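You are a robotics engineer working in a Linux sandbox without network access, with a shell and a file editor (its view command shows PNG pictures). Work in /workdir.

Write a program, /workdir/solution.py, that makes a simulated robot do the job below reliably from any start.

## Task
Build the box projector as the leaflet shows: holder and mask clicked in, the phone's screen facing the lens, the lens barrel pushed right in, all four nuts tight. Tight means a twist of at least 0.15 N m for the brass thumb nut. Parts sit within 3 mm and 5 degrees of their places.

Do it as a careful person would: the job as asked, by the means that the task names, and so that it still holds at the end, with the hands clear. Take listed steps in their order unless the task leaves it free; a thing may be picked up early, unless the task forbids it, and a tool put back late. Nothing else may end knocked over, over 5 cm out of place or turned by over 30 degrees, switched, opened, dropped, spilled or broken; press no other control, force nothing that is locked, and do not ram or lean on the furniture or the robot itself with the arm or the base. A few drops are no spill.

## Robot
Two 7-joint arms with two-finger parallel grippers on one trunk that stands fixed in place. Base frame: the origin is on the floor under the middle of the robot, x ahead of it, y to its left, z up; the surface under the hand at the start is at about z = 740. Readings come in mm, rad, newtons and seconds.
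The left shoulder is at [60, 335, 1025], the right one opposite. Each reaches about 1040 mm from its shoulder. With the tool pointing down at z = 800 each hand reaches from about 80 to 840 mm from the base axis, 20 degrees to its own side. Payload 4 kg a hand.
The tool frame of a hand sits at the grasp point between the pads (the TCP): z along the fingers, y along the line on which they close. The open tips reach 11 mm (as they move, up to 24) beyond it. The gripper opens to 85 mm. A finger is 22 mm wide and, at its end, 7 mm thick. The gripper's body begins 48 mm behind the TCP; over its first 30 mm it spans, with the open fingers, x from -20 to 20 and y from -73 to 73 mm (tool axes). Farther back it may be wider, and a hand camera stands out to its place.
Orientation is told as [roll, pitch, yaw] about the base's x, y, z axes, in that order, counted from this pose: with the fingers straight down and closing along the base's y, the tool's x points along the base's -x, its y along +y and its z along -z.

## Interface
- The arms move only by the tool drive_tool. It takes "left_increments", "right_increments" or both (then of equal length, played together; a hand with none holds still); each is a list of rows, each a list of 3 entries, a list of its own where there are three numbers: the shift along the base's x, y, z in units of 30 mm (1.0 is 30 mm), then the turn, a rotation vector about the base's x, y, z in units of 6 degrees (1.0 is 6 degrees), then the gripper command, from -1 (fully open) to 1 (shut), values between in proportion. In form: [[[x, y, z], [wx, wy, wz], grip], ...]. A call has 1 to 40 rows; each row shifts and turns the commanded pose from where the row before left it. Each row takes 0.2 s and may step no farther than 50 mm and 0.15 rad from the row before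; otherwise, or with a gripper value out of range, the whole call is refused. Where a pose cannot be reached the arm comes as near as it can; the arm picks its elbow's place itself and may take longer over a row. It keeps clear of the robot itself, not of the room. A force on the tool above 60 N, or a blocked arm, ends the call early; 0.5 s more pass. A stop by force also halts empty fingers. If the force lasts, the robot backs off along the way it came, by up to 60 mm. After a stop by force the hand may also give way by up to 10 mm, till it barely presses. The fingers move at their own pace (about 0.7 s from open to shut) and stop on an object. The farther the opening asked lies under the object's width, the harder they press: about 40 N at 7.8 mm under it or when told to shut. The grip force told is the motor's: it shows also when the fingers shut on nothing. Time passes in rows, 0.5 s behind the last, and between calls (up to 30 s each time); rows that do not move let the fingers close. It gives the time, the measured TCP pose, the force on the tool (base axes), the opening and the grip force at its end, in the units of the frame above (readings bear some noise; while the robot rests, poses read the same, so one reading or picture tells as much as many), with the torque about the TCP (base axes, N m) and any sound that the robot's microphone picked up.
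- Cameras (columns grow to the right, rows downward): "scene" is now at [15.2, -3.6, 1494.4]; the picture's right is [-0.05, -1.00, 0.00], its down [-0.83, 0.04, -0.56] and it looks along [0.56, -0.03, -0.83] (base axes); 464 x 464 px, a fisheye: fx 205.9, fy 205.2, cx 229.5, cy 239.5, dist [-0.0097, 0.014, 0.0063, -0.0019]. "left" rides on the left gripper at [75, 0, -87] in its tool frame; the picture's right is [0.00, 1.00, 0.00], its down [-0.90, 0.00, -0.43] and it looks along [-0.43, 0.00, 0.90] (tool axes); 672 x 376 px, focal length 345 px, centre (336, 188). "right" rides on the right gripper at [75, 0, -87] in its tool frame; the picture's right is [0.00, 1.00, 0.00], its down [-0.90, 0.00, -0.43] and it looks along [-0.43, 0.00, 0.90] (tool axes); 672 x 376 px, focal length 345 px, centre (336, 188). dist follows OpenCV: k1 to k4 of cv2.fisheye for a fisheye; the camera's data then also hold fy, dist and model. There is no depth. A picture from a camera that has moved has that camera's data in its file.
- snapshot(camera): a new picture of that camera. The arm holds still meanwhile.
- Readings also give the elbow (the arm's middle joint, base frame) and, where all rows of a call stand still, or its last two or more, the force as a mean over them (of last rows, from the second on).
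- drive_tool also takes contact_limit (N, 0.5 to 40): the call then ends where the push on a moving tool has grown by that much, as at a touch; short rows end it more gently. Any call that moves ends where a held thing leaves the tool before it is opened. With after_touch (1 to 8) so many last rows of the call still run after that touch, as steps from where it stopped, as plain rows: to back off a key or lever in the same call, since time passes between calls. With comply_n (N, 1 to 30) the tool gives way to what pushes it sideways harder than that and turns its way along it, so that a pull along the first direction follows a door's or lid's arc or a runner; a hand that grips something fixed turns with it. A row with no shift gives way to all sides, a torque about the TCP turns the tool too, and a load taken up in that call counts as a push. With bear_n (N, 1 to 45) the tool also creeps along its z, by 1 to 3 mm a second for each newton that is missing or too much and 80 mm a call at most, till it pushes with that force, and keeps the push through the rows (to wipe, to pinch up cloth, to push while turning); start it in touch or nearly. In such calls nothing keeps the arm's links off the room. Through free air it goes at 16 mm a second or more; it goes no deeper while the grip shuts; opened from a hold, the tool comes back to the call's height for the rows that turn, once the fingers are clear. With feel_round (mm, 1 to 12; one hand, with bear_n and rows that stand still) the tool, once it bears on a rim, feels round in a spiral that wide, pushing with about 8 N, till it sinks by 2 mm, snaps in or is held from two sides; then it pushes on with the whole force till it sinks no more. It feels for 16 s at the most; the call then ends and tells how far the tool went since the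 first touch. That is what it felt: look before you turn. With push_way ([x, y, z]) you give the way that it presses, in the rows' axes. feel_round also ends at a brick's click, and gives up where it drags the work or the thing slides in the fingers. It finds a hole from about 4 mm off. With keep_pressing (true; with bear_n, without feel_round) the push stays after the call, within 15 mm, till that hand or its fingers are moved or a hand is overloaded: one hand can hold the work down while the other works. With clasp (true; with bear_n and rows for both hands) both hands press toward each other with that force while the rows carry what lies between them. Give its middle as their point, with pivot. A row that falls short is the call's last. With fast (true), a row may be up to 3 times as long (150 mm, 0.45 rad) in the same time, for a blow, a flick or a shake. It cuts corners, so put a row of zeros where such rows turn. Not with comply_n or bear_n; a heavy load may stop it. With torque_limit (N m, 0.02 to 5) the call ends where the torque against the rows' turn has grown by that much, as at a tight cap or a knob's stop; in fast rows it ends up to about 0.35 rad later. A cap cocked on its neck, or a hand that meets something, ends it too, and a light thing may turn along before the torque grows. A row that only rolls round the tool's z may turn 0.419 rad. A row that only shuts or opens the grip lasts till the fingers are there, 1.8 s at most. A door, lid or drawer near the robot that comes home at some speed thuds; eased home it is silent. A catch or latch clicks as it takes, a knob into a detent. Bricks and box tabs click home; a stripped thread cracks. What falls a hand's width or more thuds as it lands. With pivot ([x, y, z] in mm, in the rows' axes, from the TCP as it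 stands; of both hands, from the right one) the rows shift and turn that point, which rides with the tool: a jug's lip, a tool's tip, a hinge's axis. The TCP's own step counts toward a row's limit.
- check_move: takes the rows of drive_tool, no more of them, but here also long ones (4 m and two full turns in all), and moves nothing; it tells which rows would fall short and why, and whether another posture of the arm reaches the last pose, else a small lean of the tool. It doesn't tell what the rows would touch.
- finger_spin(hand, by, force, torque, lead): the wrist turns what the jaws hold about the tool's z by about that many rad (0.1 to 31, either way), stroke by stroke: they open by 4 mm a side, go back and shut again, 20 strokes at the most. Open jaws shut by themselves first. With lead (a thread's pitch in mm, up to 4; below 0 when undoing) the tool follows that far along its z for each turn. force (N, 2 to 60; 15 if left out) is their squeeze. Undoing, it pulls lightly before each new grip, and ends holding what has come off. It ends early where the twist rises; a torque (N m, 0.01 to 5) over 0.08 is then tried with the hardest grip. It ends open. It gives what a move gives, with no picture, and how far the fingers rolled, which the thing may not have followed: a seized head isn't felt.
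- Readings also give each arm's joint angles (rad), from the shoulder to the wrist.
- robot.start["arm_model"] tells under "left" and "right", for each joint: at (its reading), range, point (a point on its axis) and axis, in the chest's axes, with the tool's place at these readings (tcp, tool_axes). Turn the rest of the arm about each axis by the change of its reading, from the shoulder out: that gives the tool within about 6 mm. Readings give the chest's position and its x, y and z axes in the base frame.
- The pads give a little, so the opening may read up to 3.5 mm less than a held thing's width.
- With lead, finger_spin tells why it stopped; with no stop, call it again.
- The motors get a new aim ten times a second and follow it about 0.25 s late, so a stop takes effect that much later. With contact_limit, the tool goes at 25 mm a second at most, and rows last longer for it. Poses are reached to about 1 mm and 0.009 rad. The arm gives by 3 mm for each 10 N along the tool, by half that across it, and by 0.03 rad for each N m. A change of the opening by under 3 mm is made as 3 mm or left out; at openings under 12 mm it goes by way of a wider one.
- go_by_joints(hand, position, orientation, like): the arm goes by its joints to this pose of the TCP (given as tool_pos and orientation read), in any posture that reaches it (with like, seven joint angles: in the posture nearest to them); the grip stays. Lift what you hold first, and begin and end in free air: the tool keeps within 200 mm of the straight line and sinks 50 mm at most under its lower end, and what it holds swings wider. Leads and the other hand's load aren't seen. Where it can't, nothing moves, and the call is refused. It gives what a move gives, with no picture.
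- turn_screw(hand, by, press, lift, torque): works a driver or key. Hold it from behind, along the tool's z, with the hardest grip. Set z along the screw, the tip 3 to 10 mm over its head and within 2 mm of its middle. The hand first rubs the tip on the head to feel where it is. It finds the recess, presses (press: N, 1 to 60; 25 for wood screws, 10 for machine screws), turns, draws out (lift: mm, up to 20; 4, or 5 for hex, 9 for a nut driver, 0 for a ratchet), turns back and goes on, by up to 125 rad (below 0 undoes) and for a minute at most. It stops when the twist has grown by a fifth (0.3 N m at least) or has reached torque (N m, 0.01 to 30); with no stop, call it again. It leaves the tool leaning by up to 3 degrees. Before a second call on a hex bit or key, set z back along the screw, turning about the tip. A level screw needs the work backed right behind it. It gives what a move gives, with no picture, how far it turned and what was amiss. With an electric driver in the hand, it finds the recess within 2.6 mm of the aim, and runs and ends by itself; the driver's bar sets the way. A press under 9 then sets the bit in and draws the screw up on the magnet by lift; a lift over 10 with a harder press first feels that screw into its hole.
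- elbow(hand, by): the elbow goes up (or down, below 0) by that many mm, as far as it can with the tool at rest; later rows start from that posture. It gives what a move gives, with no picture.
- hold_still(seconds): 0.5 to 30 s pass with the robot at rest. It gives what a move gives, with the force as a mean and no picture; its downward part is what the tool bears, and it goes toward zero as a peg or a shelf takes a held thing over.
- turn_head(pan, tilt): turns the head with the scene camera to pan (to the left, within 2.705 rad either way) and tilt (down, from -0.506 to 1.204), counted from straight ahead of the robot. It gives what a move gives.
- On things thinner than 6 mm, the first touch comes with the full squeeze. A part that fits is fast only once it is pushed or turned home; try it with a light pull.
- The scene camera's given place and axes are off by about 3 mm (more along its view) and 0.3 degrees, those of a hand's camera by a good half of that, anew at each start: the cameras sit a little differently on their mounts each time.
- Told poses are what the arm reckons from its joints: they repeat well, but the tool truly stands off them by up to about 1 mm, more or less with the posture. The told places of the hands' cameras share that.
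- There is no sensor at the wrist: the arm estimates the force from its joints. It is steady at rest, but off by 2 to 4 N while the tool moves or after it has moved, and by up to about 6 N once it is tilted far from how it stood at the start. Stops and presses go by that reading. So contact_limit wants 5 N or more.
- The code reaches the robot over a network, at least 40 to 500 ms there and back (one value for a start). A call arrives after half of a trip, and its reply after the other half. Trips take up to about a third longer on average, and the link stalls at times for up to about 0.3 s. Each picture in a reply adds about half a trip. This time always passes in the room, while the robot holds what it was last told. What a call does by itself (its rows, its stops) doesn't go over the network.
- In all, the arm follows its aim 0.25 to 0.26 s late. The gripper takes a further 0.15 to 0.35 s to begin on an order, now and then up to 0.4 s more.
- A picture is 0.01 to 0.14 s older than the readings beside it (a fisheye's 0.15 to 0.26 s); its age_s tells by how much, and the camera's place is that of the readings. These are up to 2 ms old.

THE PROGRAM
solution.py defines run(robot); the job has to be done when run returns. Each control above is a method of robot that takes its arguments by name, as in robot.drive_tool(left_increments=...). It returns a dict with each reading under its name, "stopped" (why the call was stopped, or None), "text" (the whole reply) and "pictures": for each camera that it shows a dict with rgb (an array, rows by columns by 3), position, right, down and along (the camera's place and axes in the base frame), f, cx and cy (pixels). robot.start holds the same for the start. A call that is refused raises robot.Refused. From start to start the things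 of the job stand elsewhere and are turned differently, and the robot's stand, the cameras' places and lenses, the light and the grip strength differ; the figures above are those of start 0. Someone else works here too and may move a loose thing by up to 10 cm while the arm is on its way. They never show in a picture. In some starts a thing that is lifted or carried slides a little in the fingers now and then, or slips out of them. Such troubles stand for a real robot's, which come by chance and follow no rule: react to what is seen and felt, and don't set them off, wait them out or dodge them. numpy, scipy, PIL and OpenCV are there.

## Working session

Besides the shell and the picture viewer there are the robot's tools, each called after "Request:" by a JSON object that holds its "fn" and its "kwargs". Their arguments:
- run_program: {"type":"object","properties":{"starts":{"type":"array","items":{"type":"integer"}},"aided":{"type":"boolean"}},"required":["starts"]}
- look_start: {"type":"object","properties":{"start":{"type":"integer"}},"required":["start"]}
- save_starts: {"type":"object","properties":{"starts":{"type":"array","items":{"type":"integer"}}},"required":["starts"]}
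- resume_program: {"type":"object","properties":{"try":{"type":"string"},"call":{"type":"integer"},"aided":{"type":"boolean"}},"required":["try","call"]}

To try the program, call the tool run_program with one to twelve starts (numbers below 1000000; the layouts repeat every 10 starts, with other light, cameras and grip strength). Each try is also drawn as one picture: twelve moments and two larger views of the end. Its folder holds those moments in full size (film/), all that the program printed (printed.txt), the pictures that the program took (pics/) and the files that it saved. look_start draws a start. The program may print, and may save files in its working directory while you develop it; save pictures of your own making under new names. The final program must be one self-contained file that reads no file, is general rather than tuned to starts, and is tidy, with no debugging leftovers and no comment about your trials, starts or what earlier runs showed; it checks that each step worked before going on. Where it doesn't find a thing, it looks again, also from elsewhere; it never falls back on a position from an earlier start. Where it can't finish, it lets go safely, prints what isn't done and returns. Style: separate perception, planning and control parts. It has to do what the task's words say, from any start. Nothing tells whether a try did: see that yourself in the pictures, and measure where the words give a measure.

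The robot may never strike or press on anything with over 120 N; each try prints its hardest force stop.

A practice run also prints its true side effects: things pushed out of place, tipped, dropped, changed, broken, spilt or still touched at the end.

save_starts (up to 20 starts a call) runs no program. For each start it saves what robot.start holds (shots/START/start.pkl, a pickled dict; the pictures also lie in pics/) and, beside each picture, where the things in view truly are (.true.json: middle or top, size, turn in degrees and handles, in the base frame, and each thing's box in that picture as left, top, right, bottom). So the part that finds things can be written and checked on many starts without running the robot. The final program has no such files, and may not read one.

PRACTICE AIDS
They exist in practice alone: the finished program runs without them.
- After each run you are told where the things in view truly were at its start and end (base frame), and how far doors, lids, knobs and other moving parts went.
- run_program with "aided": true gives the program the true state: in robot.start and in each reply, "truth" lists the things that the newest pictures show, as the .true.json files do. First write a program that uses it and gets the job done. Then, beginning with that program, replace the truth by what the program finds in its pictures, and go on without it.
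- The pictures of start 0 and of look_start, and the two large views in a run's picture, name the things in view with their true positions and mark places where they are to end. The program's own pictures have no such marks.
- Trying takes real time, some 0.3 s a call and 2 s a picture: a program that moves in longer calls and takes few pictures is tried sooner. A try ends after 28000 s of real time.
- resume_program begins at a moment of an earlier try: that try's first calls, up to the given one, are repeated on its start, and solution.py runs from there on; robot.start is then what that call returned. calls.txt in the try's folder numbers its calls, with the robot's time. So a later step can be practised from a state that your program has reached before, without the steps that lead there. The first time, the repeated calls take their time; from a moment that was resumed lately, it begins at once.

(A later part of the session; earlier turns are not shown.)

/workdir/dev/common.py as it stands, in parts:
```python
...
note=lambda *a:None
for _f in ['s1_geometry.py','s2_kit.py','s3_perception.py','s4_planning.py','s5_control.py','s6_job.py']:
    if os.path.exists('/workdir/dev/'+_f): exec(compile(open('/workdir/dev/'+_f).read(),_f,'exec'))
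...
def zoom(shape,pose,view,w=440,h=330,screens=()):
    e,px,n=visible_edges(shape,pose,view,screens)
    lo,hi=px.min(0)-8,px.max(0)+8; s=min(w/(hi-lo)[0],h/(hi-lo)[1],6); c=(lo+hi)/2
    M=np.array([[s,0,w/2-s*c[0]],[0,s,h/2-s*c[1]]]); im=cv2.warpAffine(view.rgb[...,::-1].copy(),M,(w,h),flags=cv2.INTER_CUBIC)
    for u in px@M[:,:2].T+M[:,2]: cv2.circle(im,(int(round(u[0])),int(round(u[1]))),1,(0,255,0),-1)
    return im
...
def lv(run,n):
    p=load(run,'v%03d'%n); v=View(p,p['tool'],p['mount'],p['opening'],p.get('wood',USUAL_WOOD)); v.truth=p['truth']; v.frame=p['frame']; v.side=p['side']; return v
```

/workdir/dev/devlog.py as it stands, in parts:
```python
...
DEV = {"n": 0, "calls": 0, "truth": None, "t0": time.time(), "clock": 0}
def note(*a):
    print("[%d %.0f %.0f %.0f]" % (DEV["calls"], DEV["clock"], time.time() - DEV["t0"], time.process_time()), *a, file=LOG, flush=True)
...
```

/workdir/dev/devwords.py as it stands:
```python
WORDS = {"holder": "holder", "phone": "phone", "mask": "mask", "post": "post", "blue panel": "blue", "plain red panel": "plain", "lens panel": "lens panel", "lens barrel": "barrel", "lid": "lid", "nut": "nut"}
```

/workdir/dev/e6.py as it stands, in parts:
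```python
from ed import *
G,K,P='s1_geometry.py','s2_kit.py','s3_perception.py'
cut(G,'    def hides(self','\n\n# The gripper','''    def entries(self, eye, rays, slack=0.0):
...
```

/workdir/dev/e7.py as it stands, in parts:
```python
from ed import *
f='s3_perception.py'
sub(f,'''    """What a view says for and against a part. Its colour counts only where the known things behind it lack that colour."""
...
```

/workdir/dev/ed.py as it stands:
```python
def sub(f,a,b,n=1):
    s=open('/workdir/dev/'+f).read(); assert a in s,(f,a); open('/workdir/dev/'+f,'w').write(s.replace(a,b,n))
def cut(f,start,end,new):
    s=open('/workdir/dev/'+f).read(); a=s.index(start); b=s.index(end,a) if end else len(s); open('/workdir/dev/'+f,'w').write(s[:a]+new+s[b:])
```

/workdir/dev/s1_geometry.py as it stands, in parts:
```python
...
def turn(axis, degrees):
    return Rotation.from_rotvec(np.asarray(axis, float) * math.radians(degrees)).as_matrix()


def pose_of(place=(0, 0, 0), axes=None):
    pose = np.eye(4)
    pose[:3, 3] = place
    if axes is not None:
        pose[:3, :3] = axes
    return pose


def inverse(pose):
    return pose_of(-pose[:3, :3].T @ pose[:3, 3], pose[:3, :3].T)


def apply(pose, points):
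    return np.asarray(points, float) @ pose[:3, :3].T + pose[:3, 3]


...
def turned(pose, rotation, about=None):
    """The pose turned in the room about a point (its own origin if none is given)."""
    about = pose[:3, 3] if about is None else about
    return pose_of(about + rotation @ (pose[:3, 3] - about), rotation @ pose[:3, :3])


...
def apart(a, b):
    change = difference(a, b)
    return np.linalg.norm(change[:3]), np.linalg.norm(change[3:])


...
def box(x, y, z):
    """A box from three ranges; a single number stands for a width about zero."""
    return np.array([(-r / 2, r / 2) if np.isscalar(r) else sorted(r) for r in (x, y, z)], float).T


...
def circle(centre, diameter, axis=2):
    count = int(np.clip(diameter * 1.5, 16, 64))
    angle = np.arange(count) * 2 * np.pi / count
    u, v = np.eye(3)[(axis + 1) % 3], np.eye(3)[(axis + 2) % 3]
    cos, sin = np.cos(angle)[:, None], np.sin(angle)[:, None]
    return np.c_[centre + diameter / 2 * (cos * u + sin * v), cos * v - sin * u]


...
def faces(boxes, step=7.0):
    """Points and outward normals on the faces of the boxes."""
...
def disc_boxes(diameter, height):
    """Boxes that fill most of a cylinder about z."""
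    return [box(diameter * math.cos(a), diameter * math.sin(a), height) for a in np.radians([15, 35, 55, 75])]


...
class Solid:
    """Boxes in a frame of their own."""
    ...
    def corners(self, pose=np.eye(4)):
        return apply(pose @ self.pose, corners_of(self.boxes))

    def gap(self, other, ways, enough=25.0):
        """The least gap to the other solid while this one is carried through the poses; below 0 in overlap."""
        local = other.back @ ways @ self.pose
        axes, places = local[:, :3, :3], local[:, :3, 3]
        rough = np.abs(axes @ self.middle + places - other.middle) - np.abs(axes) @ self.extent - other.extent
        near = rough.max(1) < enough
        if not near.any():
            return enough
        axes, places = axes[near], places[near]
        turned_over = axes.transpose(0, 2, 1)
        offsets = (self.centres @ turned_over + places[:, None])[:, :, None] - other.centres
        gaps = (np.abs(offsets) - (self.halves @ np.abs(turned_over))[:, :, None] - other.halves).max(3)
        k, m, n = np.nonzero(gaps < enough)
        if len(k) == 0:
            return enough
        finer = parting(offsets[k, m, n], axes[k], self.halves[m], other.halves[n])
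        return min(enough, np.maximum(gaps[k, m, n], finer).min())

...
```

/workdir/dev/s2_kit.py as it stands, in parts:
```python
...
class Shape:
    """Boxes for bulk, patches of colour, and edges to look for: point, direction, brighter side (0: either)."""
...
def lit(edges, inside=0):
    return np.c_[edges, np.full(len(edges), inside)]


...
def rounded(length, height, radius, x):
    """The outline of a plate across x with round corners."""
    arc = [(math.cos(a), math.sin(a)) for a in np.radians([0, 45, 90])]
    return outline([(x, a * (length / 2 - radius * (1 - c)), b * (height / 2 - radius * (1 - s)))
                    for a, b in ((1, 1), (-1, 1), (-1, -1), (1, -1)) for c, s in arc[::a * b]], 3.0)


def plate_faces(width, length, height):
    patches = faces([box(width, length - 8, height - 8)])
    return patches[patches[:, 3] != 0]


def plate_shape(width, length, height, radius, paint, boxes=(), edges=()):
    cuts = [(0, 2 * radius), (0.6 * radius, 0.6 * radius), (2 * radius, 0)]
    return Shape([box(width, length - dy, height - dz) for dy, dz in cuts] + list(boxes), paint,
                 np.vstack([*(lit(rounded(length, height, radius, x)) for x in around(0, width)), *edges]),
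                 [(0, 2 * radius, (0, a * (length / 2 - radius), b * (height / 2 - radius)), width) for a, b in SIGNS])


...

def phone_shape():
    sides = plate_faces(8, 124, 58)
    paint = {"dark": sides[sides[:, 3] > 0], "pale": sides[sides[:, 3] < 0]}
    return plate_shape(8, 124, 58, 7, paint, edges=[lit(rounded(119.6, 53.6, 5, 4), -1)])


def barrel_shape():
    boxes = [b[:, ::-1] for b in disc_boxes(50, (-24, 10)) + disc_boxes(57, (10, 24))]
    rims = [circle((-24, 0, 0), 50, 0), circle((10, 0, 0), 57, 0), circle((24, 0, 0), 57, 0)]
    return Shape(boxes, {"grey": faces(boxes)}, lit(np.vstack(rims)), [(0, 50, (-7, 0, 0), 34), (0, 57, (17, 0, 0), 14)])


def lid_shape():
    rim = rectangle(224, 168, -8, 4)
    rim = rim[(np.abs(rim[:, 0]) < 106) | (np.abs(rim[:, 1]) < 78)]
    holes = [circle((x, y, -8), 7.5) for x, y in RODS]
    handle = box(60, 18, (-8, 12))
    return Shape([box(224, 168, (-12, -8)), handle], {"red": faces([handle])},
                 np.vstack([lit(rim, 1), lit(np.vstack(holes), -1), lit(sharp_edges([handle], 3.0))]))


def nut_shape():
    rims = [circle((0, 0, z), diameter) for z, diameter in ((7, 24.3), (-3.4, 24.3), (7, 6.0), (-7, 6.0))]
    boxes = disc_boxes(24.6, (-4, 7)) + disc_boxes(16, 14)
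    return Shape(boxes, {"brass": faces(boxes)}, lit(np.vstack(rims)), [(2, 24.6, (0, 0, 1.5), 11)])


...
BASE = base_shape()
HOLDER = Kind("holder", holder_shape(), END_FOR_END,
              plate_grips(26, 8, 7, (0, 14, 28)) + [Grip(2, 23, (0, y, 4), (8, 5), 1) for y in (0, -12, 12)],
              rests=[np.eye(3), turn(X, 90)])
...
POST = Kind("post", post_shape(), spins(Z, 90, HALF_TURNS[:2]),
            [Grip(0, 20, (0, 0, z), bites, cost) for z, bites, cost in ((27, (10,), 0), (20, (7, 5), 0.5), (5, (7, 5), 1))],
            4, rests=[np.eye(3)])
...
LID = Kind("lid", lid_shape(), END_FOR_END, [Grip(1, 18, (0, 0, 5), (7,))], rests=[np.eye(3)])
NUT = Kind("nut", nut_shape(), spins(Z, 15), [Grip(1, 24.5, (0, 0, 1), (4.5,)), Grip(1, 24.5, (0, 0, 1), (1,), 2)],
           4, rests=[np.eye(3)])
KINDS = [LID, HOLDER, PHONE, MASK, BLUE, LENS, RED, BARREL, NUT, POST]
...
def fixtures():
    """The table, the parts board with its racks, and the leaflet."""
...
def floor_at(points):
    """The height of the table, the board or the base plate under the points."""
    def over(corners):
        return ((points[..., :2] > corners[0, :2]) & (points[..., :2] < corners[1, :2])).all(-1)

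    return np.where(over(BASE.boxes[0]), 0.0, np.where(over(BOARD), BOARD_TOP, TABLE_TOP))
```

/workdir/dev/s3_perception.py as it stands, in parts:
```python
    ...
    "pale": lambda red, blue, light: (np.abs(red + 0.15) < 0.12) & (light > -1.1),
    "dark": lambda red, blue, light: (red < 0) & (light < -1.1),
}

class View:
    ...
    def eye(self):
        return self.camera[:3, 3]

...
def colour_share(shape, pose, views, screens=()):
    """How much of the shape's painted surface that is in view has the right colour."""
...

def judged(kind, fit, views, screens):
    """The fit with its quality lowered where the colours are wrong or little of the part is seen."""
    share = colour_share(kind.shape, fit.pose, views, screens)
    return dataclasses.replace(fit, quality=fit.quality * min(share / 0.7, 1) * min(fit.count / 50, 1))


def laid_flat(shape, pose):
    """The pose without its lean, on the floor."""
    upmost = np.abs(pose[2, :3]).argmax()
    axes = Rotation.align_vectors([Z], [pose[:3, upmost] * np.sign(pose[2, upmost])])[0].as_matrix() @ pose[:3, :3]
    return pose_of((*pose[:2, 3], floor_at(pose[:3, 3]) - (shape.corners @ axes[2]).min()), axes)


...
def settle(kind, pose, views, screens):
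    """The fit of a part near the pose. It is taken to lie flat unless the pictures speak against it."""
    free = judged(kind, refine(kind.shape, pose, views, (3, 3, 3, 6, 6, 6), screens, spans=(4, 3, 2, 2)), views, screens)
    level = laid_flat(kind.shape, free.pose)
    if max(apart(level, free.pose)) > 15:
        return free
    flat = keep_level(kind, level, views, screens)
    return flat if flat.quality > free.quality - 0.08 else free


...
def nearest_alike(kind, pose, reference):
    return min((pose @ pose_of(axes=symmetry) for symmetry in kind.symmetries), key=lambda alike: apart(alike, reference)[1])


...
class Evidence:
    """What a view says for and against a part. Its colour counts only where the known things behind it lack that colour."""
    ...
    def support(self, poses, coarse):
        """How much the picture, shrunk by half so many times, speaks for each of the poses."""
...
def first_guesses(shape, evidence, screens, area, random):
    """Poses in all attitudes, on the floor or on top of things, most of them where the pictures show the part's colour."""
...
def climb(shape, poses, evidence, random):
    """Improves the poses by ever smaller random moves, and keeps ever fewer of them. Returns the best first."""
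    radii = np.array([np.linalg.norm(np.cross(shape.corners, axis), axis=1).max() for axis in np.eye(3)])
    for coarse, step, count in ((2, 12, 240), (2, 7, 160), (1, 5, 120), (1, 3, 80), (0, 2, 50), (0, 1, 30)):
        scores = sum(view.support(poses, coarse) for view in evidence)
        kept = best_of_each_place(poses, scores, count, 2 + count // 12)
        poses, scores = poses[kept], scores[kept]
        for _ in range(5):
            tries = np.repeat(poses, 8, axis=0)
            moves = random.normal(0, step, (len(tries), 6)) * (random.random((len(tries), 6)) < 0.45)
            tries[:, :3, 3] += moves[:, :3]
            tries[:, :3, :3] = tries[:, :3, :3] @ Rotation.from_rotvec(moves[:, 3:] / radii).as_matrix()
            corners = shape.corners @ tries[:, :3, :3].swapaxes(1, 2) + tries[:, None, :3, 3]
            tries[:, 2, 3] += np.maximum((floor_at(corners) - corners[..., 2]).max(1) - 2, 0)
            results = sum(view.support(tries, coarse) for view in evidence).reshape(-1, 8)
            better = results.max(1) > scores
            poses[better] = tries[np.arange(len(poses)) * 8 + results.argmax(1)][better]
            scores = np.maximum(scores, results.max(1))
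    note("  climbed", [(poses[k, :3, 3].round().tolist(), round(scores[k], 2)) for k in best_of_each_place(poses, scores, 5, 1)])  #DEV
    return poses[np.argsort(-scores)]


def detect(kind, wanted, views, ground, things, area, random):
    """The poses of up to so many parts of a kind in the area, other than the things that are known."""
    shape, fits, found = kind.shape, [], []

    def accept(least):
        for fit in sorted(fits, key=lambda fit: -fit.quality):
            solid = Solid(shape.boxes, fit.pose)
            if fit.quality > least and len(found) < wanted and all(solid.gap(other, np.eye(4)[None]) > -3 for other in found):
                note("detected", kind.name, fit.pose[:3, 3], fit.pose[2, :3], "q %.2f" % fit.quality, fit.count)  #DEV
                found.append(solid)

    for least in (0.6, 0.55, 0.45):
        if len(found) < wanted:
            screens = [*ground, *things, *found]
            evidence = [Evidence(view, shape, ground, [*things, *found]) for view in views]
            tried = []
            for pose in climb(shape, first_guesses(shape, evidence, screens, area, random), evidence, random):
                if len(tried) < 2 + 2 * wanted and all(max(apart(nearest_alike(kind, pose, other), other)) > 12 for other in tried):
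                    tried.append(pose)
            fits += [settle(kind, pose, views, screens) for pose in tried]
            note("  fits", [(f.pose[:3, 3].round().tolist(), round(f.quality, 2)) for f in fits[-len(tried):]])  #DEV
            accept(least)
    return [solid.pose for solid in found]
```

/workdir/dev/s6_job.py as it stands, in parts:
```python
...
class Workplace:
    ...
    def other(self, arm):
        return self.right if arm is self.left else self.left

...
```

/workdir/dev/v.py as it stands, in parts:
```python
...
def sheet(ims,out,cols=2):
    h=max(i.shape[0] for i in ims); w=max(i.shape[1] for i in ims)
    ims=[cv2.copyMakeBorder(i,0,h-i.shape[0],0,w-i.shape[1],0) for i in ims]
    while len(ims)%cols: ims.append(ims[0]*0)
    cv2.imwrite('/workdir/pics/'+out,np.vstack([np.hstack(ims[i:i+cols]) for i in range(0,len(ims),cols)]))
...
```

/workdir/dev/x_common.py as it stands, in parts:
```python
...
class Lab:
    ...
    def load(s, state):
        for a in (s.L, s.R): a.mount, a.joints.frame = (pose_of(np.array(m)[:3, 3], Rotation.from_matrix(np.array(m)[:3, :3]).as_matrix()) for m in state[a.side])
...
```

View /workdir/pics/v.png

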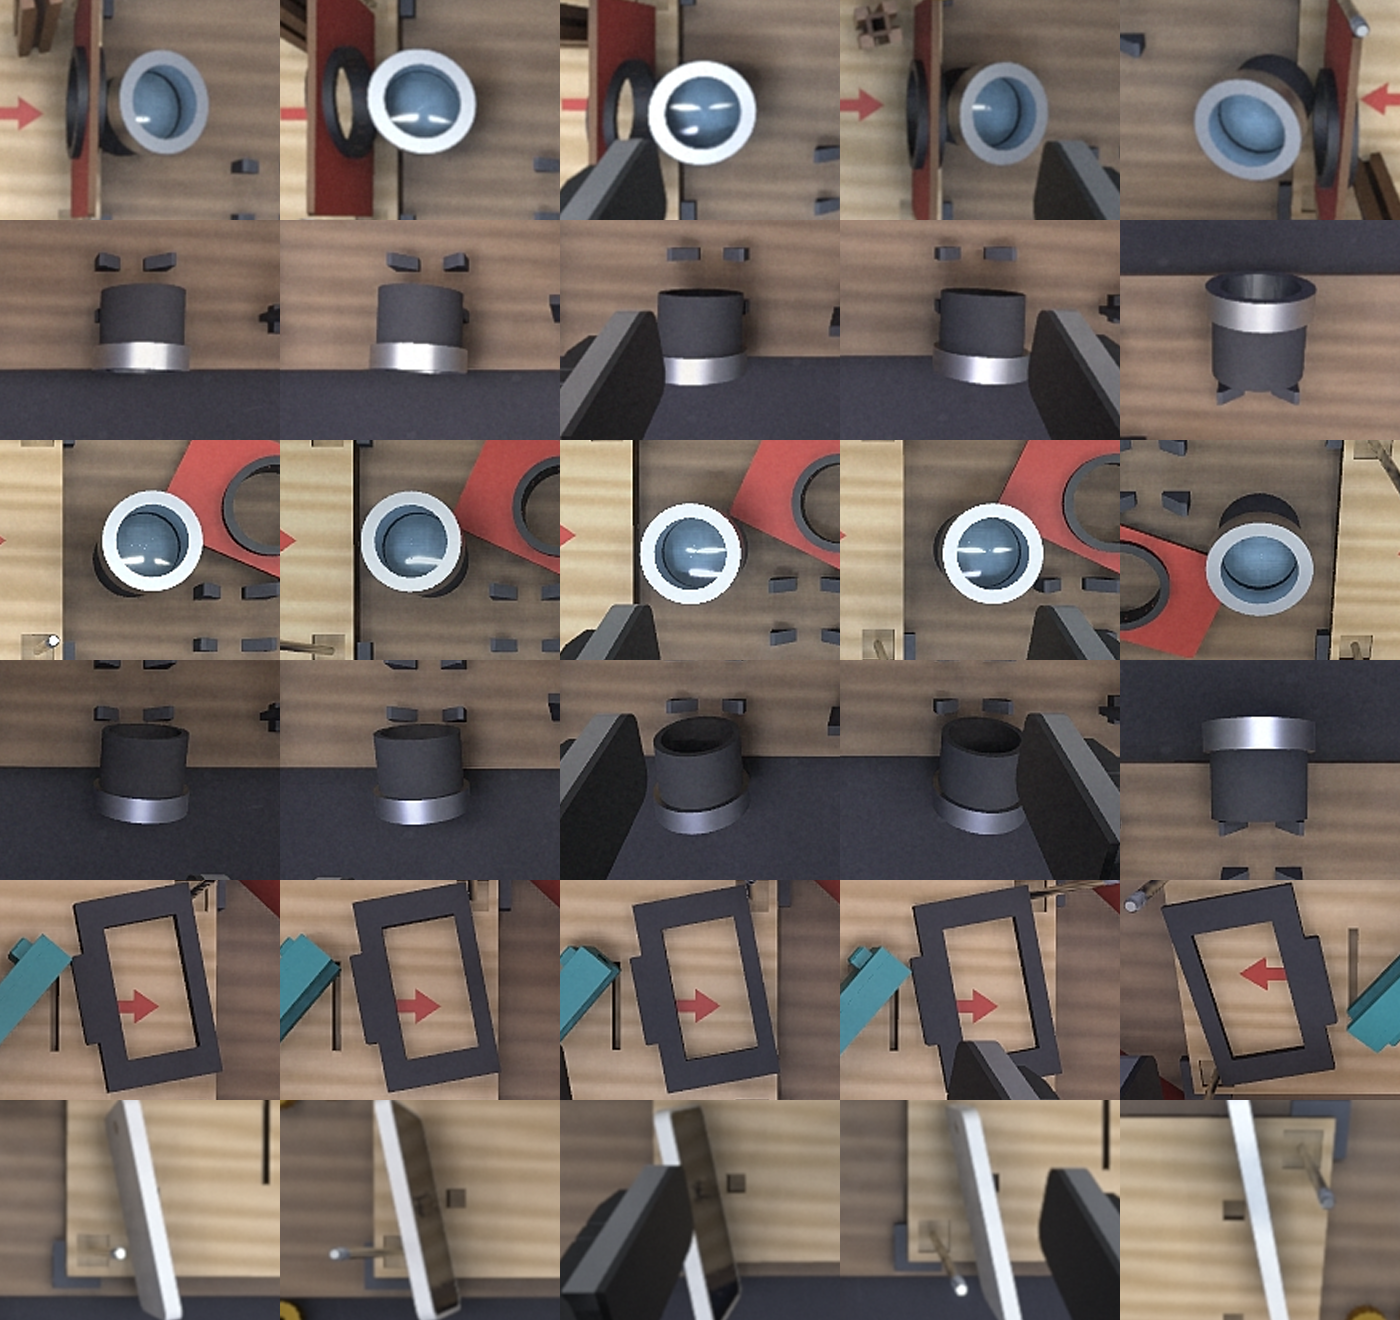

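```bash
cd /workdir/dev; cat > e8.py <<'EOF'
from ed import *
f='s2_kit.py'
cut(f,"def phone_shape","def lid_shape",'''def phone_shape():
    sides, rim = plate_faces(8, 124, 58), faces([box(8, 124, 58)])
    paint = {"dark": sides[sides[:, 3] > 0], "pale": np.vstack([sides[sides[:, 3] < 0], rim[rim[:, 3] == 0]])}
    return plate_shape(8, 124, 58, 7, paint, edges=[lit(rounded(119.6, 53.6, 5, 4), -1)])


def barrel_shape():
    boxes = [b[:, ::-1] for b in disc_boxes(50, (-24, 10)) + disc_boxes(57, (10, 24))]
    rims = [circle((x, 0, 0), diameter, 0) for x, diameter in ((-24, 50), (10, 57), (24, 57), (24, 42))]
    ring = circle((0, 0, 0), 50, 0)[::3, :3]
    tube = np.vstack([np.c_[ring + x * X, ring / 25] for x in np.linspace(-20, 6, 5)])
    front = np.c_[ring + 24 * X, np.tile(X, (len(ring), 1))]
    return Shape(boxes, {"black": tube, "grey": front}, lit(np.vstack(rims)), [(0, 50, (-7, 0, 0), 34), (0, 57, (17, 0, 0), 14)])


''')
f='s3_perception.py'
sub(f,'''    "dark": lambda red, blue, light: (red < 0) & (light < -1.1),
''','''    "black": lambda red, blue, light: (red < 0) & (light < -0.6),
    "dark": lambda red, blue, light: light < -1.0,
''')
sub(f,'''    """Improves the poses by ever smaller random moves, and keeps ever fewer of them. Returns the best first."""''','''    """Improves the poses by ever smaller random moves, and keeps ever fewer of them. Returns the good ones, the best first."""''')
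sub(f,"    return poses[np.argsort(-scores)]\n","    return [poses[k] for k in np.argsort(-scores) if scores[k] > 0.55 * scores.max()]\n")
cut(f,"def detect(",None,'''def detect(kind, wanted, views, ground, things, area, random):
    """The poses of up to so many parts of a kind in the area, other than the things that are known."""
    fits, found = [], []

    def differs(pose, others, shift, angle=360):
        gaps = (apart(nearest_alike(kind, pose, other), other) for other in others)
        return all(gap[0] > shift or gap[1] > angle for gap in gaps)

    levels = [0.7, 0.6, 0.45]
    while levels and len(found) < wanted:
        known = [*things, *found]
        evidence = [Evidence(view, kind.shape, ground, known) for view in views]
        tried, before = [], len(found)
        for pose in climb(kind.shape, first_guesses(kind.shape, evidence, ground + known, area, random), evidence, random):
            if len(tried) < 3 + 2 * wanted and differs(pose, tried, 5, 10) and differs(pose, [solid.pose for solid in known], 10):
                tried.append(pose)
        fits += [settle(kind, pose, views, ground + known) for pose in tried]
        note("  fits", [(f.pose[:3, 3].round().tolist(), round(f.quality, 2)) for f in fits[-len(tried):]])  #DEV
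        for fit in sorted(fits, key=lambda fit: -fit.quality):
            solid = Solid(kind.shape.boxes, fit.pose)
            if fit.quality > levels[0] and len(found) < wanted and all(solid.gap(other, np.eye(4)[None]) > -3 for other in found):
                note("detected", kind.name, fit.pose[:3, 3], fit.pose[2, :3], "q %.2f" % fit.quality, fit.count)  #DEV
                found.append(solid)
        if len(found) == before:
            levels.pop(0)
    return [solid.pose for solid in found]
''')
EOF
python e8.py; export OMP_NUM_THREADS=1 OPENBLAS_NUM_THREADS=1
(python t_e.py "nut,post" v1.png > /tmp/a.txt 2>&1 &) ; python t_e.py "phone,mask,lens barrel" v2.png > /tmp/b.txt 2>&1; sleep 5; cat /tmp/a.txt /tmp/b.txt
```

```text
0:20 nut [98. 71. 93.] err [ 0.   0.5 -0.1] tilt 2 0 q 0.80 401 3.0s
0:34 post [70. 47. 40.] err [-0.3  0.4 -0.6] tilt 0 0 q 0.78 906 2.2s
1:14 nut [-144.   40.   -5.] err [-0.1  0.5 -0.5] tilt 0 0 q 0.79 411 2.3s
1:28 post [-203.   87.   -3.] err [ 0.2  0.3 -1.8] tilt 90 90 q 0.63 762 4.0s
2:20 nut [-66.  39.   6.] err [-0.1  0.2 -0.2] tilt 0 0 q 0.91 409 2.3s
2:34 post [ -8. -20.  10.] err [0.3 0.3 0.4] tilt 90 90 q 0.86 798 1.8s
3:19 nut [-156.  -54.  -10.] err [ 12.3 -96.   -4.1] tilt 1 0 q 0.84 300 2.1s
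3:33 post [ -64. -221.   19.] err [0.2 0.2 0.5] tilt 0 0 q 0.73 966 1.7s
4:19 nut [98. 70. 94.] err [-1.4  0.4 -0.5] tilt 1 0 q 0.90 399 2.1s
4:34 post [-10.  99.  28.] err [-1.3  0.  -1.2] tilt 0 0 q 0.76 937 2.1s
5:21 nut [-137.   91.   -5.] err [ 1.7  0.9 -1.6] tilt 0 0 q 0.91 407 2.2s
5:35 post [-327.  -30.   28.] err [ 0.9  1.  -1.4] tilt 0 0 q 0.83 943 2.0s
6:18 nut [ 21. -36.   7.] err [-0.2 -0.4  0.4] tilt 0 0 q 0.90 410 2.1s
7:19 nut [-198.  -37.   -9.] err [ 1.   0.9 -4.5] tilt 5 180 q 0.73 165 2.8s
7:33 post [-245.  -39.    6.] err [ 0.5  0.7 -1. ] tilt 96 96 q 0.77 929 1.8s
8:19 nut [-26.  51.   8.] err [ 0.7  0.2 -2.2] tilt 20 32 q 0.78 411 3.9s
8:33 post [-212.   57.   30.] err [ 0.5  0.5 -1.7] tilt 0 0 q 0.82 942 1.9s
9:21 nut [-101.  105.   -6.] err [ 0.4 -1.  -5.1] tilt 18 161 q 0.76 338 2.5s
9:35 post [-98.  70.  40.] err [-0.1  0.2 -0.6] tilt 179 1 q 0.82 882 1.9s
0:41 lens barrel [135.  -0.  18.] err [ 0.1  0.6 -0. ] tilt 81 18 q 0.72 997 3.9s
1:21 phone [-75. -46.  28.] err [ 0.3 -0.4 -1.1] tilt 180 90 q 0.78 988 3.1s
1:49 mask [240.   4.  28.] err [0.4 0.3 0.2] tilt 0 0 q 0.86 1611 2.8s
2:27 lens barrel [224. -79.  16.] err [ 0.4 -0.3  0.3] tilt 90 89 q 0.79 933 2.2s
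3:26 lens barrel [221. -97.  14.] err [ 0.1 -0.   1.9] tilt 90 90 q 0.81 916 3.1s
3:54 mask [66. 10.  2.] err [-0.5 -0.1  0.8] tilt 90 90 q 0.69 1265 4.7s
4:12 mask [214.   4.  27.] err [-1.2  0.6 -1.8] tilt 5 5 q 0.88 1519 2.7s
4:41 phone [-15. 102.  -6.] err [ -3.4   2.5 -10.4] tilt 91 3 q 0.65 472 6.0s
4:50 lens barrel [129.   6.  19.] err [-0.7  0.2 -1.1] tilt 109 24 q 0.89 1037 3.0s
5:12 mask [365. -67.  28.] err [-0.3  0.2 -0.3] tilt 0 0 q 0.72 1599 2.5s
6:42 lens barrel NONE 7.0s
7:12 lens barrel [226. -88.  16.] err [-0.7 -0.6 -1.6] tilt 136 90 q 0.69 935 4.4s
7:40 phone [  18. -144.   -5.] err [0.  0.5 0.2] tilt 89 10 q 0.80 459 2.8s
8:12 phone [-86.  32.   4.] err [ 0.6 -0.3  0.9] tilt 90 0 q 0.81 668 2.7s
8:40 lens barrel [160.  -9.  12.] err [ 0.4 -0.5  0. ] tilt 90 0 q 0.90 888 2.6s
8:54 mask [264.  45.   7.] err [0.2 0.4 0.2] tilt 103 103 q 0.82 1972 2.4s
9:28 lens barrel [117.   2.  27.] err [-0.2 -0.3  0.5] tilt 86 9 q 0.87 974 2.5s
```

```bash
cd /workdir/dev; export OMP_NUM_THREADS=1 OPENBLAS_NUM_THREADS=1; cat > t_g.py <<'EOF'
from common import *
import common
K={k.name:k for k in KINDS}
def case(s,n):
    d=pickle.load(open('/workdir/runs/017_start%d/drop%03d.pkl'%(s,n),'rb')); kind=K[d['kind']]; vs=[lv('017_start%d'%s,n) for n in d['views']]
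    return d,kind,vs,[Solid(BASE.boxes,np.eye(4)),*fixtures()],[Solid(K[k].shape.boxes,p) for k,p in d['parts']]
ims=[]
for s,n,p in ((6,42,pose_of((225.8,-102.9,12.7),turn(X,17)@turn(Z,-87))),(4,41,pose_of((-12.4,99.8,2.6),turn(Z,-24)@turn(Y,-90))),(7,19,pose_of((-199,-38.2,-4.5),turn(X,180))),(9,21,pose_of((-101,106,-.7),turn(X,161)))):
    d,kind,vs,g,t=case(s,n)
    f=settle(kind,p,vs,g+t); print(f.pose[:3,3],f.pose[2,:3],f.quality)
    ev=[Evidence(v,kind.shape,g,t) for v in vs]
    rng=np.random.default_rng(0)
    ps=climb(kind.shape,first_guesses(kind.shape,ev,g+t,d['area'],rng),ev,rng)
    for q in [f.pose]+ps[:4]: print('  ',q[:3,3],q[2,:3],[round(float(sum(e.support(q[None],c) for e in ev)[0]),2) for c in (2,1,0)], round(settle(kind,q,vs,g+t).quality,2))
    for v in vs: ims.append(zoom(kind.shape,f.pose,v,280,220))
sheet(ims,'v.png',5)
EOF
python t_g.py
```

```text
[ 225.51 -102.84   12.86] [-0.29  0.    0.96] 0.8198063373565674
   [ 225.51 -102.84   12.86] [-0.29  0.    0.96] [4.4, 3.99, 3.71] 0.82
   [225.4  -88.21  13.09] [0.16 0.96 0.24] [4.89, 4.57, 3.78] 0.42
   [225.03 -88.84  11.73] [0.21 0.24 0.95] [4.78, 4.43, 3.78] 0.41
   [225.65 -95.43  12.37] [0.07 0.99 0.1 ] [5.14, 4.64, 3.77] 0.28
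   [224.93 -89.08  14.21] [ 0.22  0.59 -0.78] [4.82, 4.44, 3.74] 0.42
[-13.18 100.23   3.31] [ 1.   -0.05 -0.01] 0.5611422469458293
   [-13.18 100.23   3.31] [ 1.   -0.05 -0.01] [4.57, 4.48, 4.34] 0.54
   [-12.96 100.52   5.03] [-0.99  0.09 -0.12] [6.7, 6.96, 7.1] 0.65
   [-13.09 100.24   3.18] [-0.99 -0.1  -0.04] [6.77, 6.98, 7.06] 0.65
   [-12.84 101.94   3.71] [-1.    0.07  0.05] [6.56, 6.76, 7.05] 0.65
   [-13.22  99.2    4.7 ] [-0.99  0.07  0.07] [6.7, 6.83, 6.85] 0.76
[-197.79  -37.93   -5.32] [ 0. -0. -1.] 0.7079501501640649
   [-197.79  -37.93   -5.32] [ 0. -0. -1.] [2.73, 2.76, 2.52] 0.71
   [-198.24  -38.86   -5.88] [-0.03  0.12  0.99] [3.51, 3.69, 3.57] 0.72
   [-198.01  -39.44   -5.05] [0.05 0.02 1.  ] [3.71, 3.83, 3.5] 0.71
   [-196.91  -39.94   -0.04] [ 0.11 -0.04  0.99] [3.65, 3.79, 3.33] 0.74
   [-197.24  -38.12   -0.07] [ 0.46 -0.16  0.87] [3.54, 3.68, 3.32] 0.61
[-100.59  106.05   -2.3 ] [ 0.    0.33 -0.95] 0.9007539749145508
   [-100.59  106.05   -2.3 ] [ 0.    0.33 -0.95] [6.15, 6.37, 6.33] 0.9
   [-100.2   106.73   -4.27] [ 0.01 -0.01  1.  ] [8.02, 8.73, 8.62] 0.77
   [-100.93  105.99   -4.55] [-0.    0.12  0.99] [7.97, 8.79, 8.55] 0.75
   [-100.22  106.05   -3.54] [-0.07  0.02  1.  ] [7.88, 8.71, 8.52] 0.76
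   [-100.08  105.94   -4.05] [ 0.15 -0.05  0.99] [7.78, 8.57, 8.49] 0.77
```

View /workdir/pics/v.png

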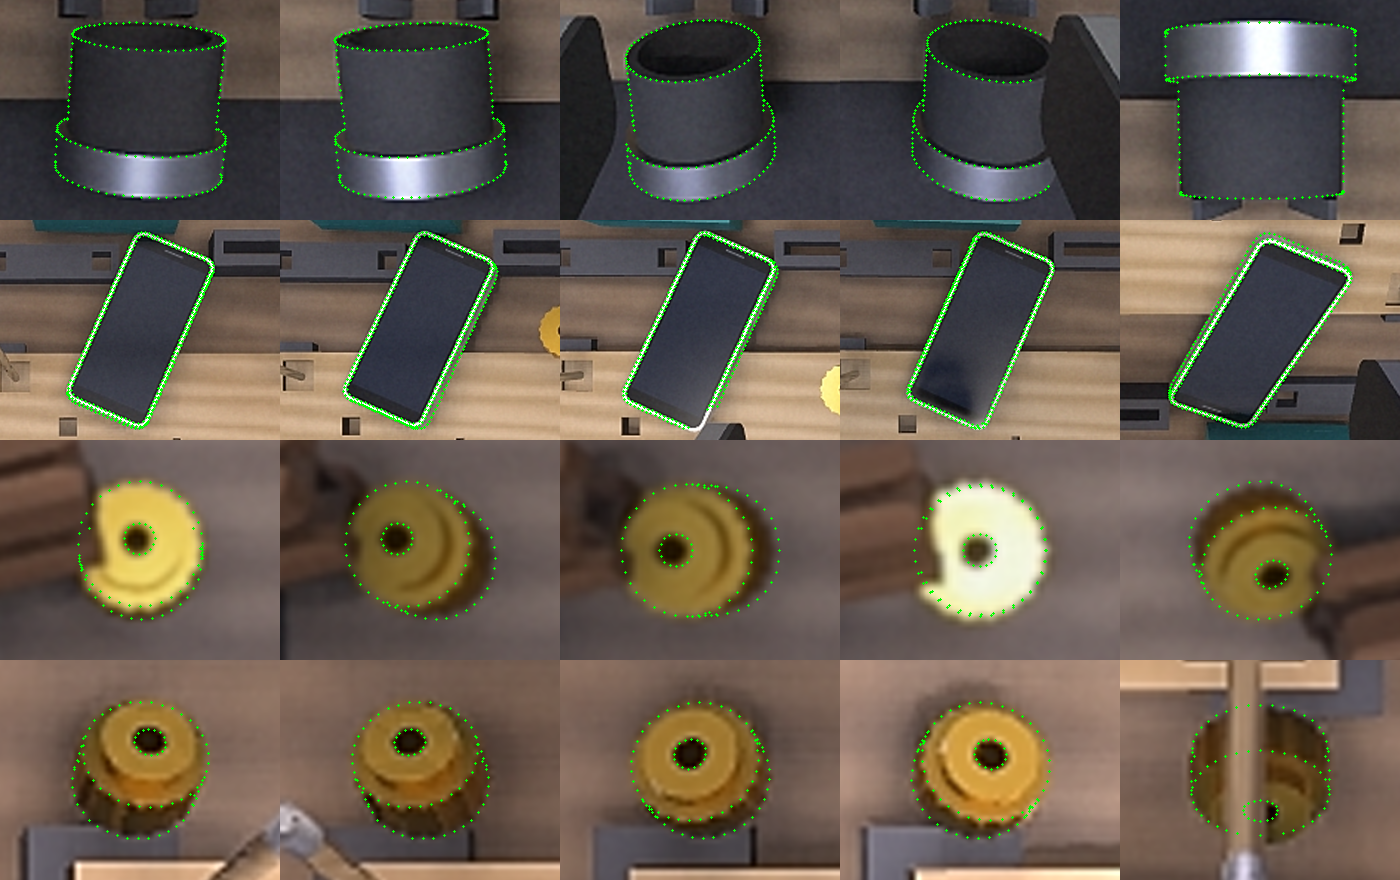

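```bash
cd /workdir/dev; cat > e9.py <<'EOF'
from ed import *
f='s2_kit.py'
sub(f,"((7, 24.3), (-3.4, 24.3), (7, 6.0), (-7, 6.0))","((7, 24.3), (-3.4, 24.3), (-7, 17.5), (7, 6.0), (-7, 6.0))")
f='s3_perception.py'
cut(f,"def judged(","def laid_flat",'''def sunk(corners):
    """How far the lowest of the corners lies under the floor."""
    return (floor_at(corners) - corners[..., 2]).max(-1)


def judged(kind, fit, views, screens):
    """The fit with its quality lowered where the colours are wrong, little of the part is seen, or it cannot lie so."""
    share = colour_share(kind.shape, fit.pose, views, screens)
    possible = np.clip(1.2 - sunk(apply(fit.pose, kind.shape.corners)) / 10, 0.75, 1)
    return dataclasses.replace(fit, quality=fit.quality * min(share / 0.7, 1) * min(fit.count / 50, 1) * possible)


''')
sub(f,'''    if max(apart(level, free.pose)) > 15:
        return free
''','''    shift, angle = apart(level, free.pose)
    if shift > 5 or angle > 15:
        return free
''')
sub(f,"np.maximum((floor_at(corners) - corners[..., 2]).max(1) - 2, 0)","np.maximum(sunk(corners) - 2, 0)")
cut(f,"def detect(",None,'''def turned_over(shape, pose):
    """The poses in which the part would show much the same colours, but the other way round."""
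    middle = apply(pose, next(iter(shape.paint.values()))[:, :3].mean(0))
    return [turned(pose, turn(axis, 180), middle) for axis in pose[:3, :3].T]


def detect(kind, wanted, views, ground, things, area, random):
    """The poses of up to so many parts of a kind in the area, other than the things that are known."""
    shape, fits, found = kind.shape, [], []

    def differs(pose, others, shift, angle=360):
        gaps = (apart(nearest_alike(kind, pose, other), other) for other in others)
        return all(gap[0] > shift or gap[1] > angle for gap in gaps)

    levels = [0.7, 0.6, 0.45]
    while levels and len(found) < wanted:
        known = [*things, *found]
        evidence = [Evidence(view, shape, ground, known) for view in views]
        tried, before = [], len(found)
        for pose in climb(shape, first_guesses(shape, evidence, ground + known, area, random), evidence, random):
            if len(tried) < 3 + 4 * wanted and differs(pose, [solid.pose for solid in known], 10):
                for variant in (pose, *turned_over(shape, pose)) if differs(pose, tried, 20) else (pose,):
                    tried += [variant] if differs(variant, tried, 4, 12) else []
        fits += [settle(kind, pose, views, ground + known) for pose in tried]
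        note("  fits", [(f.pose[:3, 3].round().tolist(), round(f.quality, 2)) for f in fits[-len(tried):]])  #DEV
        for fit in sorted(fits, key=lambda fit: -fit.quality):
            solid = Solid(shape.boxes, fit.pose)
            if fit.quality > levels[0] and len(found) < wanted and all(solid.gap(other, np.eye(4)[None]) > -3 for other in found):
                note("detected", kind.name, fit.pose[:3, 3], fit.pose[2, :3], "q %.2f" % fit.quality, fit.count)  #DEV
                found.append(solid)
        if len(found) == before:
            levels.pop(0)
    return [solid.pose for solid in found]
''')
sub('s1_geometry.py',"        turned_over = axes.transpose(0, 2, 1)\n        offsets = (self.centres @ turned_over + places[:, None])[:, :, None] - other.centres\n        gaps = (np.abs(offsets) - (self.halves @ np.abs(turned_over))[:, :, None] - other.halves).max(3)",
"        rows = axes.transpose(0, 2, 1)\n        offsets = (self.centres @ rows + places[:, None])[:, :, None] - other.centres\n        gaps = (np.abs(offsets) - (self.halves @ np.abs(rows))[:, :, None] - other.halves).max(3)")
EOF
python e9.py; export OMP_NUM_THREADS=1 OPENBLAS_NUM_THREADS=1
(python t_e.py "nut,post,holder,lid" v1.png > /tmp/a.txt 2>&1 &) ; python t_e.py "phone,mask,lens barrel,lens panel" v2.png > /tmp/b.txt 2>&1; sleep 8; cat /tmp/a.txt /tmp/b.txt | cut -c1-100
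cat > t_d.py <<'EOF'
from common import *
import common,time,sys
from devwords import WORDS
out=[]
common.note=lambda *a:(out.append(a) if a[0]=='detected' else None, print(*a) if os.environ.get('V') else None)
rng=np.random.default_rng(0)
for run in sys.argv[1:]:
    vs=[lv(run,n) for n in range(11,21)]
    g=[Solid(BASE.boxes,np.eye(4)),*fixtures()]; th=[Solid(k.shape.boxes,r) for k in KINDS for r in k.racks]
    line=''
    for k in (LID,HOLDER,NUT,POST):
        out.clear(); t0=time.time(); ps=detect(k,k.count,vs,g,th,box((-595, 595), (-365, 215), 0),rng); th+=[Solid(k.shape.boxes,p) for p in ps]
        line+=' | %s %.0fs'%(k.name,time.time()-t0)+(' MISSING' if len(ps)<k.count else '')
        ts=[(apply(inverse(v.frame),t['centre']),t['tilt']) for v in vs for t in (v.truth or []) if WORDS[k.name] in t['name']]
        for p,o in zip(ps,out):
            tilt=np.degrees(np.arccos(np.clip(p[2,2],-1,1)))
            if ts:
                t=min(ts,key=lambda t:np.linalg.norm(t[0]-p[:3,3])); e=np.linalg.norm(t[0]-p[:3,3])
                dt=min(abs(tilt-t[1]),abs(180-tilt-t[1]) if k is POST else 999)
                line+=' %s'%o[4][2:]+('' if e<3 and dt<6 else '(%s e%.0f tilt %.0f/%d)'%(p[:3,3].round(),e,tilt,t[1]))
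            else: line+=' %s%s'%(o[4][2:],p[:3,3].round())
    print(run,line,flush=True)
EOF
(python t_d.py 016_start11{0,1,2,3,4} > /tmp/a.txt 2>&1 &); python t_d.py 016_start11{5,6,7,8,9} > /tmp/b.txt 2>&1; sleep 15; cat /tmp/a.txt /tmp/b.txt
```

```text
0:20 nut [98. 71. 93.] err [-0.   0.5 -0.1] tilt 2 0 q 0.79 401 3.1s
0:34 post [70. 47. 40.] err [-0.3  0.4 -0.6] tilt 0 0 q 0.78 906 2.3s
0:48 lid [-321.  102.    0.] err [-0.3  0.2  0.5] tilt 0 0 q 0.87 1577 2.2s
1:14 nut [-144.   40.   -5.] err [-0.1  0.5 -0.5] tilt 0 0 q 0.78 410 2.6s
1:28 post [-203.   87.   -3.] err [ 0.2  0.3 -1.8] tilt 90 90 q 0.63 762 4.2s
1:42 holder [-67.  63.  15.] err [ 0.1  0.7 -0.8] tilt 0 0 q 0.86 1229 2.3s
2:20 nut [-66.  39.   6.] err [-0.1  0.2 -0.3] tilt 0 0 q 0.91 412 2.8s
2:34 post [ -8. -20.  10.] err [0.3 0.3 0.4] tilt 90 90 q 0.86 798 2.3s
2:48 lid [-165.   73.   59.] err [ 0.1 -0.5  0.7] tilt 33 33 q 0.81 1532 2.4s
3:19 nut [-156.  -54.   -6.] err [ 12.4 -96.2   0.1] tilt 180 0 q 0.73 430 3.4s
3:33 post [ -64. -221.   19.] err [0.2 0.2 0.5] tilt 0 0 q 0.73 966 2.1s
3:47 holder [-27.  -4.  12.] err [-0.1  0.1 -0. ] tilt 90 90 q 0.84 1019 2.4s
4:19 nut [98. 70. 94.] err [-1.4  0.4 -0.5] tilt 1 0 q 0.90 403 3.2s
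4:34 post [-10.  99.  28.] err [-1.3  0.  -1.2] tilt 180 0 q 0.76 937 2.4s
5:21 nut [-137.   91.   -5.] err [ 1.7  0.9 -1.6] tilt 0 0 q 0.91 405 3.2s
5:35 post [-327.  -30.   28.] err [ 0.9  1.  -1.4] tilt 180 0 q 0.83 943 2.6s
5:47 holder [-58.  -2.  16.] err [ 1.3  0.3 -1.9] tilt 22 22 q 0.74 1299 2.8s
6:18 nut [ 21. -36.   7.] err [-0.2 -0.4  0.4] tilt 0 0 q 0.89 409 3.6s
6:35 lid [-0.  1. 23.] err [-0.3 -0.3  0.8] tilt 7 7 q 0.75 1329 3.0s
7:19 nut [-211. -160.  -13.] err [-0.7  0.2  0.4] tilt 10 0 q 0.73 116 4.4s
7:33 post [-245.  -39.    6.] err [ 0.5  0.7 -1. ] tilt 96 96 q 0.77 929 2.8s
7:47 holder [-41.  75.  11.] err [ 0.7  0.4 -0.6] tilt 13 14 q 0.86 1286 2.8s
8:19 nut [-26.  51.   8.] err [ 0.8  0.3 -2.4] tilt 18 32 q 0.68 425 5.7s
8:33 post [-212.   57.   30.] err [ 0.5  0.5 -1.7] tilt 180 0 q 0.82 942 2.2s
8:47 lid [-323.  102.    0.] err [ 0.5 -0.3  0.4] tilt 0 0 q 0.79 1564 2.2s
9:21 nut [-101.  106.   -2.] err [ 0.4  0.1 -1.5] tilt 162 161 q 0.91 457 3.1s
9:35 post [-98.  70.  40.] err [-0.1  0.2 -0.6] tilt 1 1 q 0.82 882 2.5s
9:49 holder [-36.  98.  10.] err [ 0.5 -0.7  0.5] tilt 71 71 q 0.87 1317 2.7s
0:13 lens panel [98. -1. 37.] err [-0.1  1.  -0.8] tilt 180 0 q 0.79 1153 3.3s
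0:41 lens barrel [135.  -0.  18.] err [ 0.1  0.6 -0. ] tilt 75 18 q 0.72 1008 4.0s
1:21 phone [-75. -47.  28.] err [ 0.3 -0.4 -1.1] tilt 180 90 q 0.78 988 4.9s
1:49 mask [240.   4.  28.] err [0.4 0.3 0.2] tilt 0 0 q 0.86 1611 3.1s
2:13 lens panel [365.  48.  15.] err [-0.3 -0.3  0.6] tilt 106 74 q 0.95 924 2.7s
2:27 lens barrel [224. -79.  16.] err [ 0.4 -0.3  0.3] tilt 90 89 q 0.79 933 2.8s
3:26 lens barrel [221. -97.  14.] err [ 0.1 -0.   1.9] tilt 90 90 q 0.81 916 3.5s
3:54 mask [66. 10.  2.] err [-0.5 -0.1  0.8] tilt 90 90 q 0.69 1265 6.8s
4:12 mask [214.   4.  27.] err [-1.1  0.6 -1.8] tilt 5 5 q 0.88 1519 3.6s
4:41 phone [-14. 103.   1.] err [-2.6  3.  -3. ] tilt 85 3 q 0.55 811 7.2s
4:50 lens barrel [129.   6.  19.] err [-0.7  0.2 -1.1] tilt 77 24 q 0.90 1036 3.8s
5:12 mask [365. -67.  28.] err [-0.3  0.2 -0.3] tilt 0 0 q 0.72 1599 3.6s
5:54 lens panel [97. -0. 38.] err [-0.3 -0.4  0.1] tilt 0 0 q 0.82 1153 3.1s
6:25 lens panel [365.  15.  26.] err [ 0.4 -0.3  0.3] tilt 180 0 q 0.84 1171 3.7s
6:42 lens barrel [ 226. -103.   13.] err [-0.2  0.1  0.1] tilt 107 107 q 0.82 792 3.6s
7:12 lens barrel [226. -88.  16.] err [-0.7 -0.6 -1.6] tilt 57 90 q 0.69 938 6.6s
7:40 phone [  19. -143.   -7.] err [ 0.8  1.1 -1.6] tilt 93 10 q 0.78 476 4.0s
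8:12 phone [-86.  32.   4.] err [ 0.6 -0.3  0.9] tilt 90 0 q 0.81 668 4.0s
8:26 lens panel [247.  20.  -0.] err [-0.3  0.1  1.2] tilt 87 93 q 0.93 1233 3.5s
8:40 lens barrel [160.  -9.  12.] err [ 0.4 -0.5  0. ] tilt 90 0 q 0.90 903 3.1s
8:54 mask [264.  45.   7.] err [0.2 0.4 0.2] tilt 103 103 q 0.82 1972 2.9s
9:13 lens panel [164.  17.  -2.] err [0.1 0.  0.7] tilt 92 92 q 0.93 1264 3.1s
9:28 lens barrel [117.   2.  27.] err [-0.2 -0.3  0.5] tilt 82 9 q 0.86 995 3.0s
016_start110  | lid 4s 0.84 | holder 3s 0.86 | nut 13s 0.75 0.75 0.70 0.70 | post 4s 0.82 0.77 0.76 0.70
Traceback (most recent call last):
  File "/workdir/dev/t_d.py", line 8, in <module>
    vs=[lv(run,n) for n in range(11,21)]
        ~~^^^^^^^
  File "/workdir/dev/common.py", line 53, in lv
    p=load(run,'v%03d'%n); v=View(p,p['tool'],p['mount'],p['opening'],p.get('wood',USUAL_WOOD)); v.truth=p['truth']; v.frame=p['frame']; v.side=p['side']; return v
  File "/workdir/dev/v.py", line 2, in load
    def load(run,name): return pickle.load(open(glob.glob(f'/workdir/runs/{run}*/**/{name}.pkl',recursive=True)[0],'rb'))
                                                ~~~~~~~~~~~~~~~~~~~~~~~~~~~~~~~~~~~~~~~~~~~~~~~~~~~~~~~~~~~~~~~^^^
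IndexError: list index out of range
016_start115  | lid 4s 0.84 | holder 2s 0.87 | nut 15s 0.91 0.90 0.88 0.57([-219. -110.  -12.] e1 tilt 6/41) | post 6s 0.84 0.83 0.81 0.82
016_start116  | lid 3s 0.85 | holder 3s 0.91 | nut 16s 0.84([-160.   92.   -5.] e51 tilt 0/0) 0.83 0.81 0.59 | post 3s 0.90 0.86 0.83 0.81
016_start117  | lid 3s 0.90 | holder 2s 0.91 | nut 6s 0.88 0.85 0.89 0.84 | post 6s 0.89 0.86 0.81 0.74
016_start118  | lid 3s 0.91 | holder 6s 0.60([-110.  197.    2.] e3 tilt 75/90) | nut 8s 0.89 0.86 0.77 0.83 | post 6s 0.93 0.87 0.76 0.82
016_start119  | lid 3s 0.89 | holder 2s 0.86 | nut 8s 0.92 0.90 0.92 0.91 | post 4s 0.88 0.88 0.88 0.76
```

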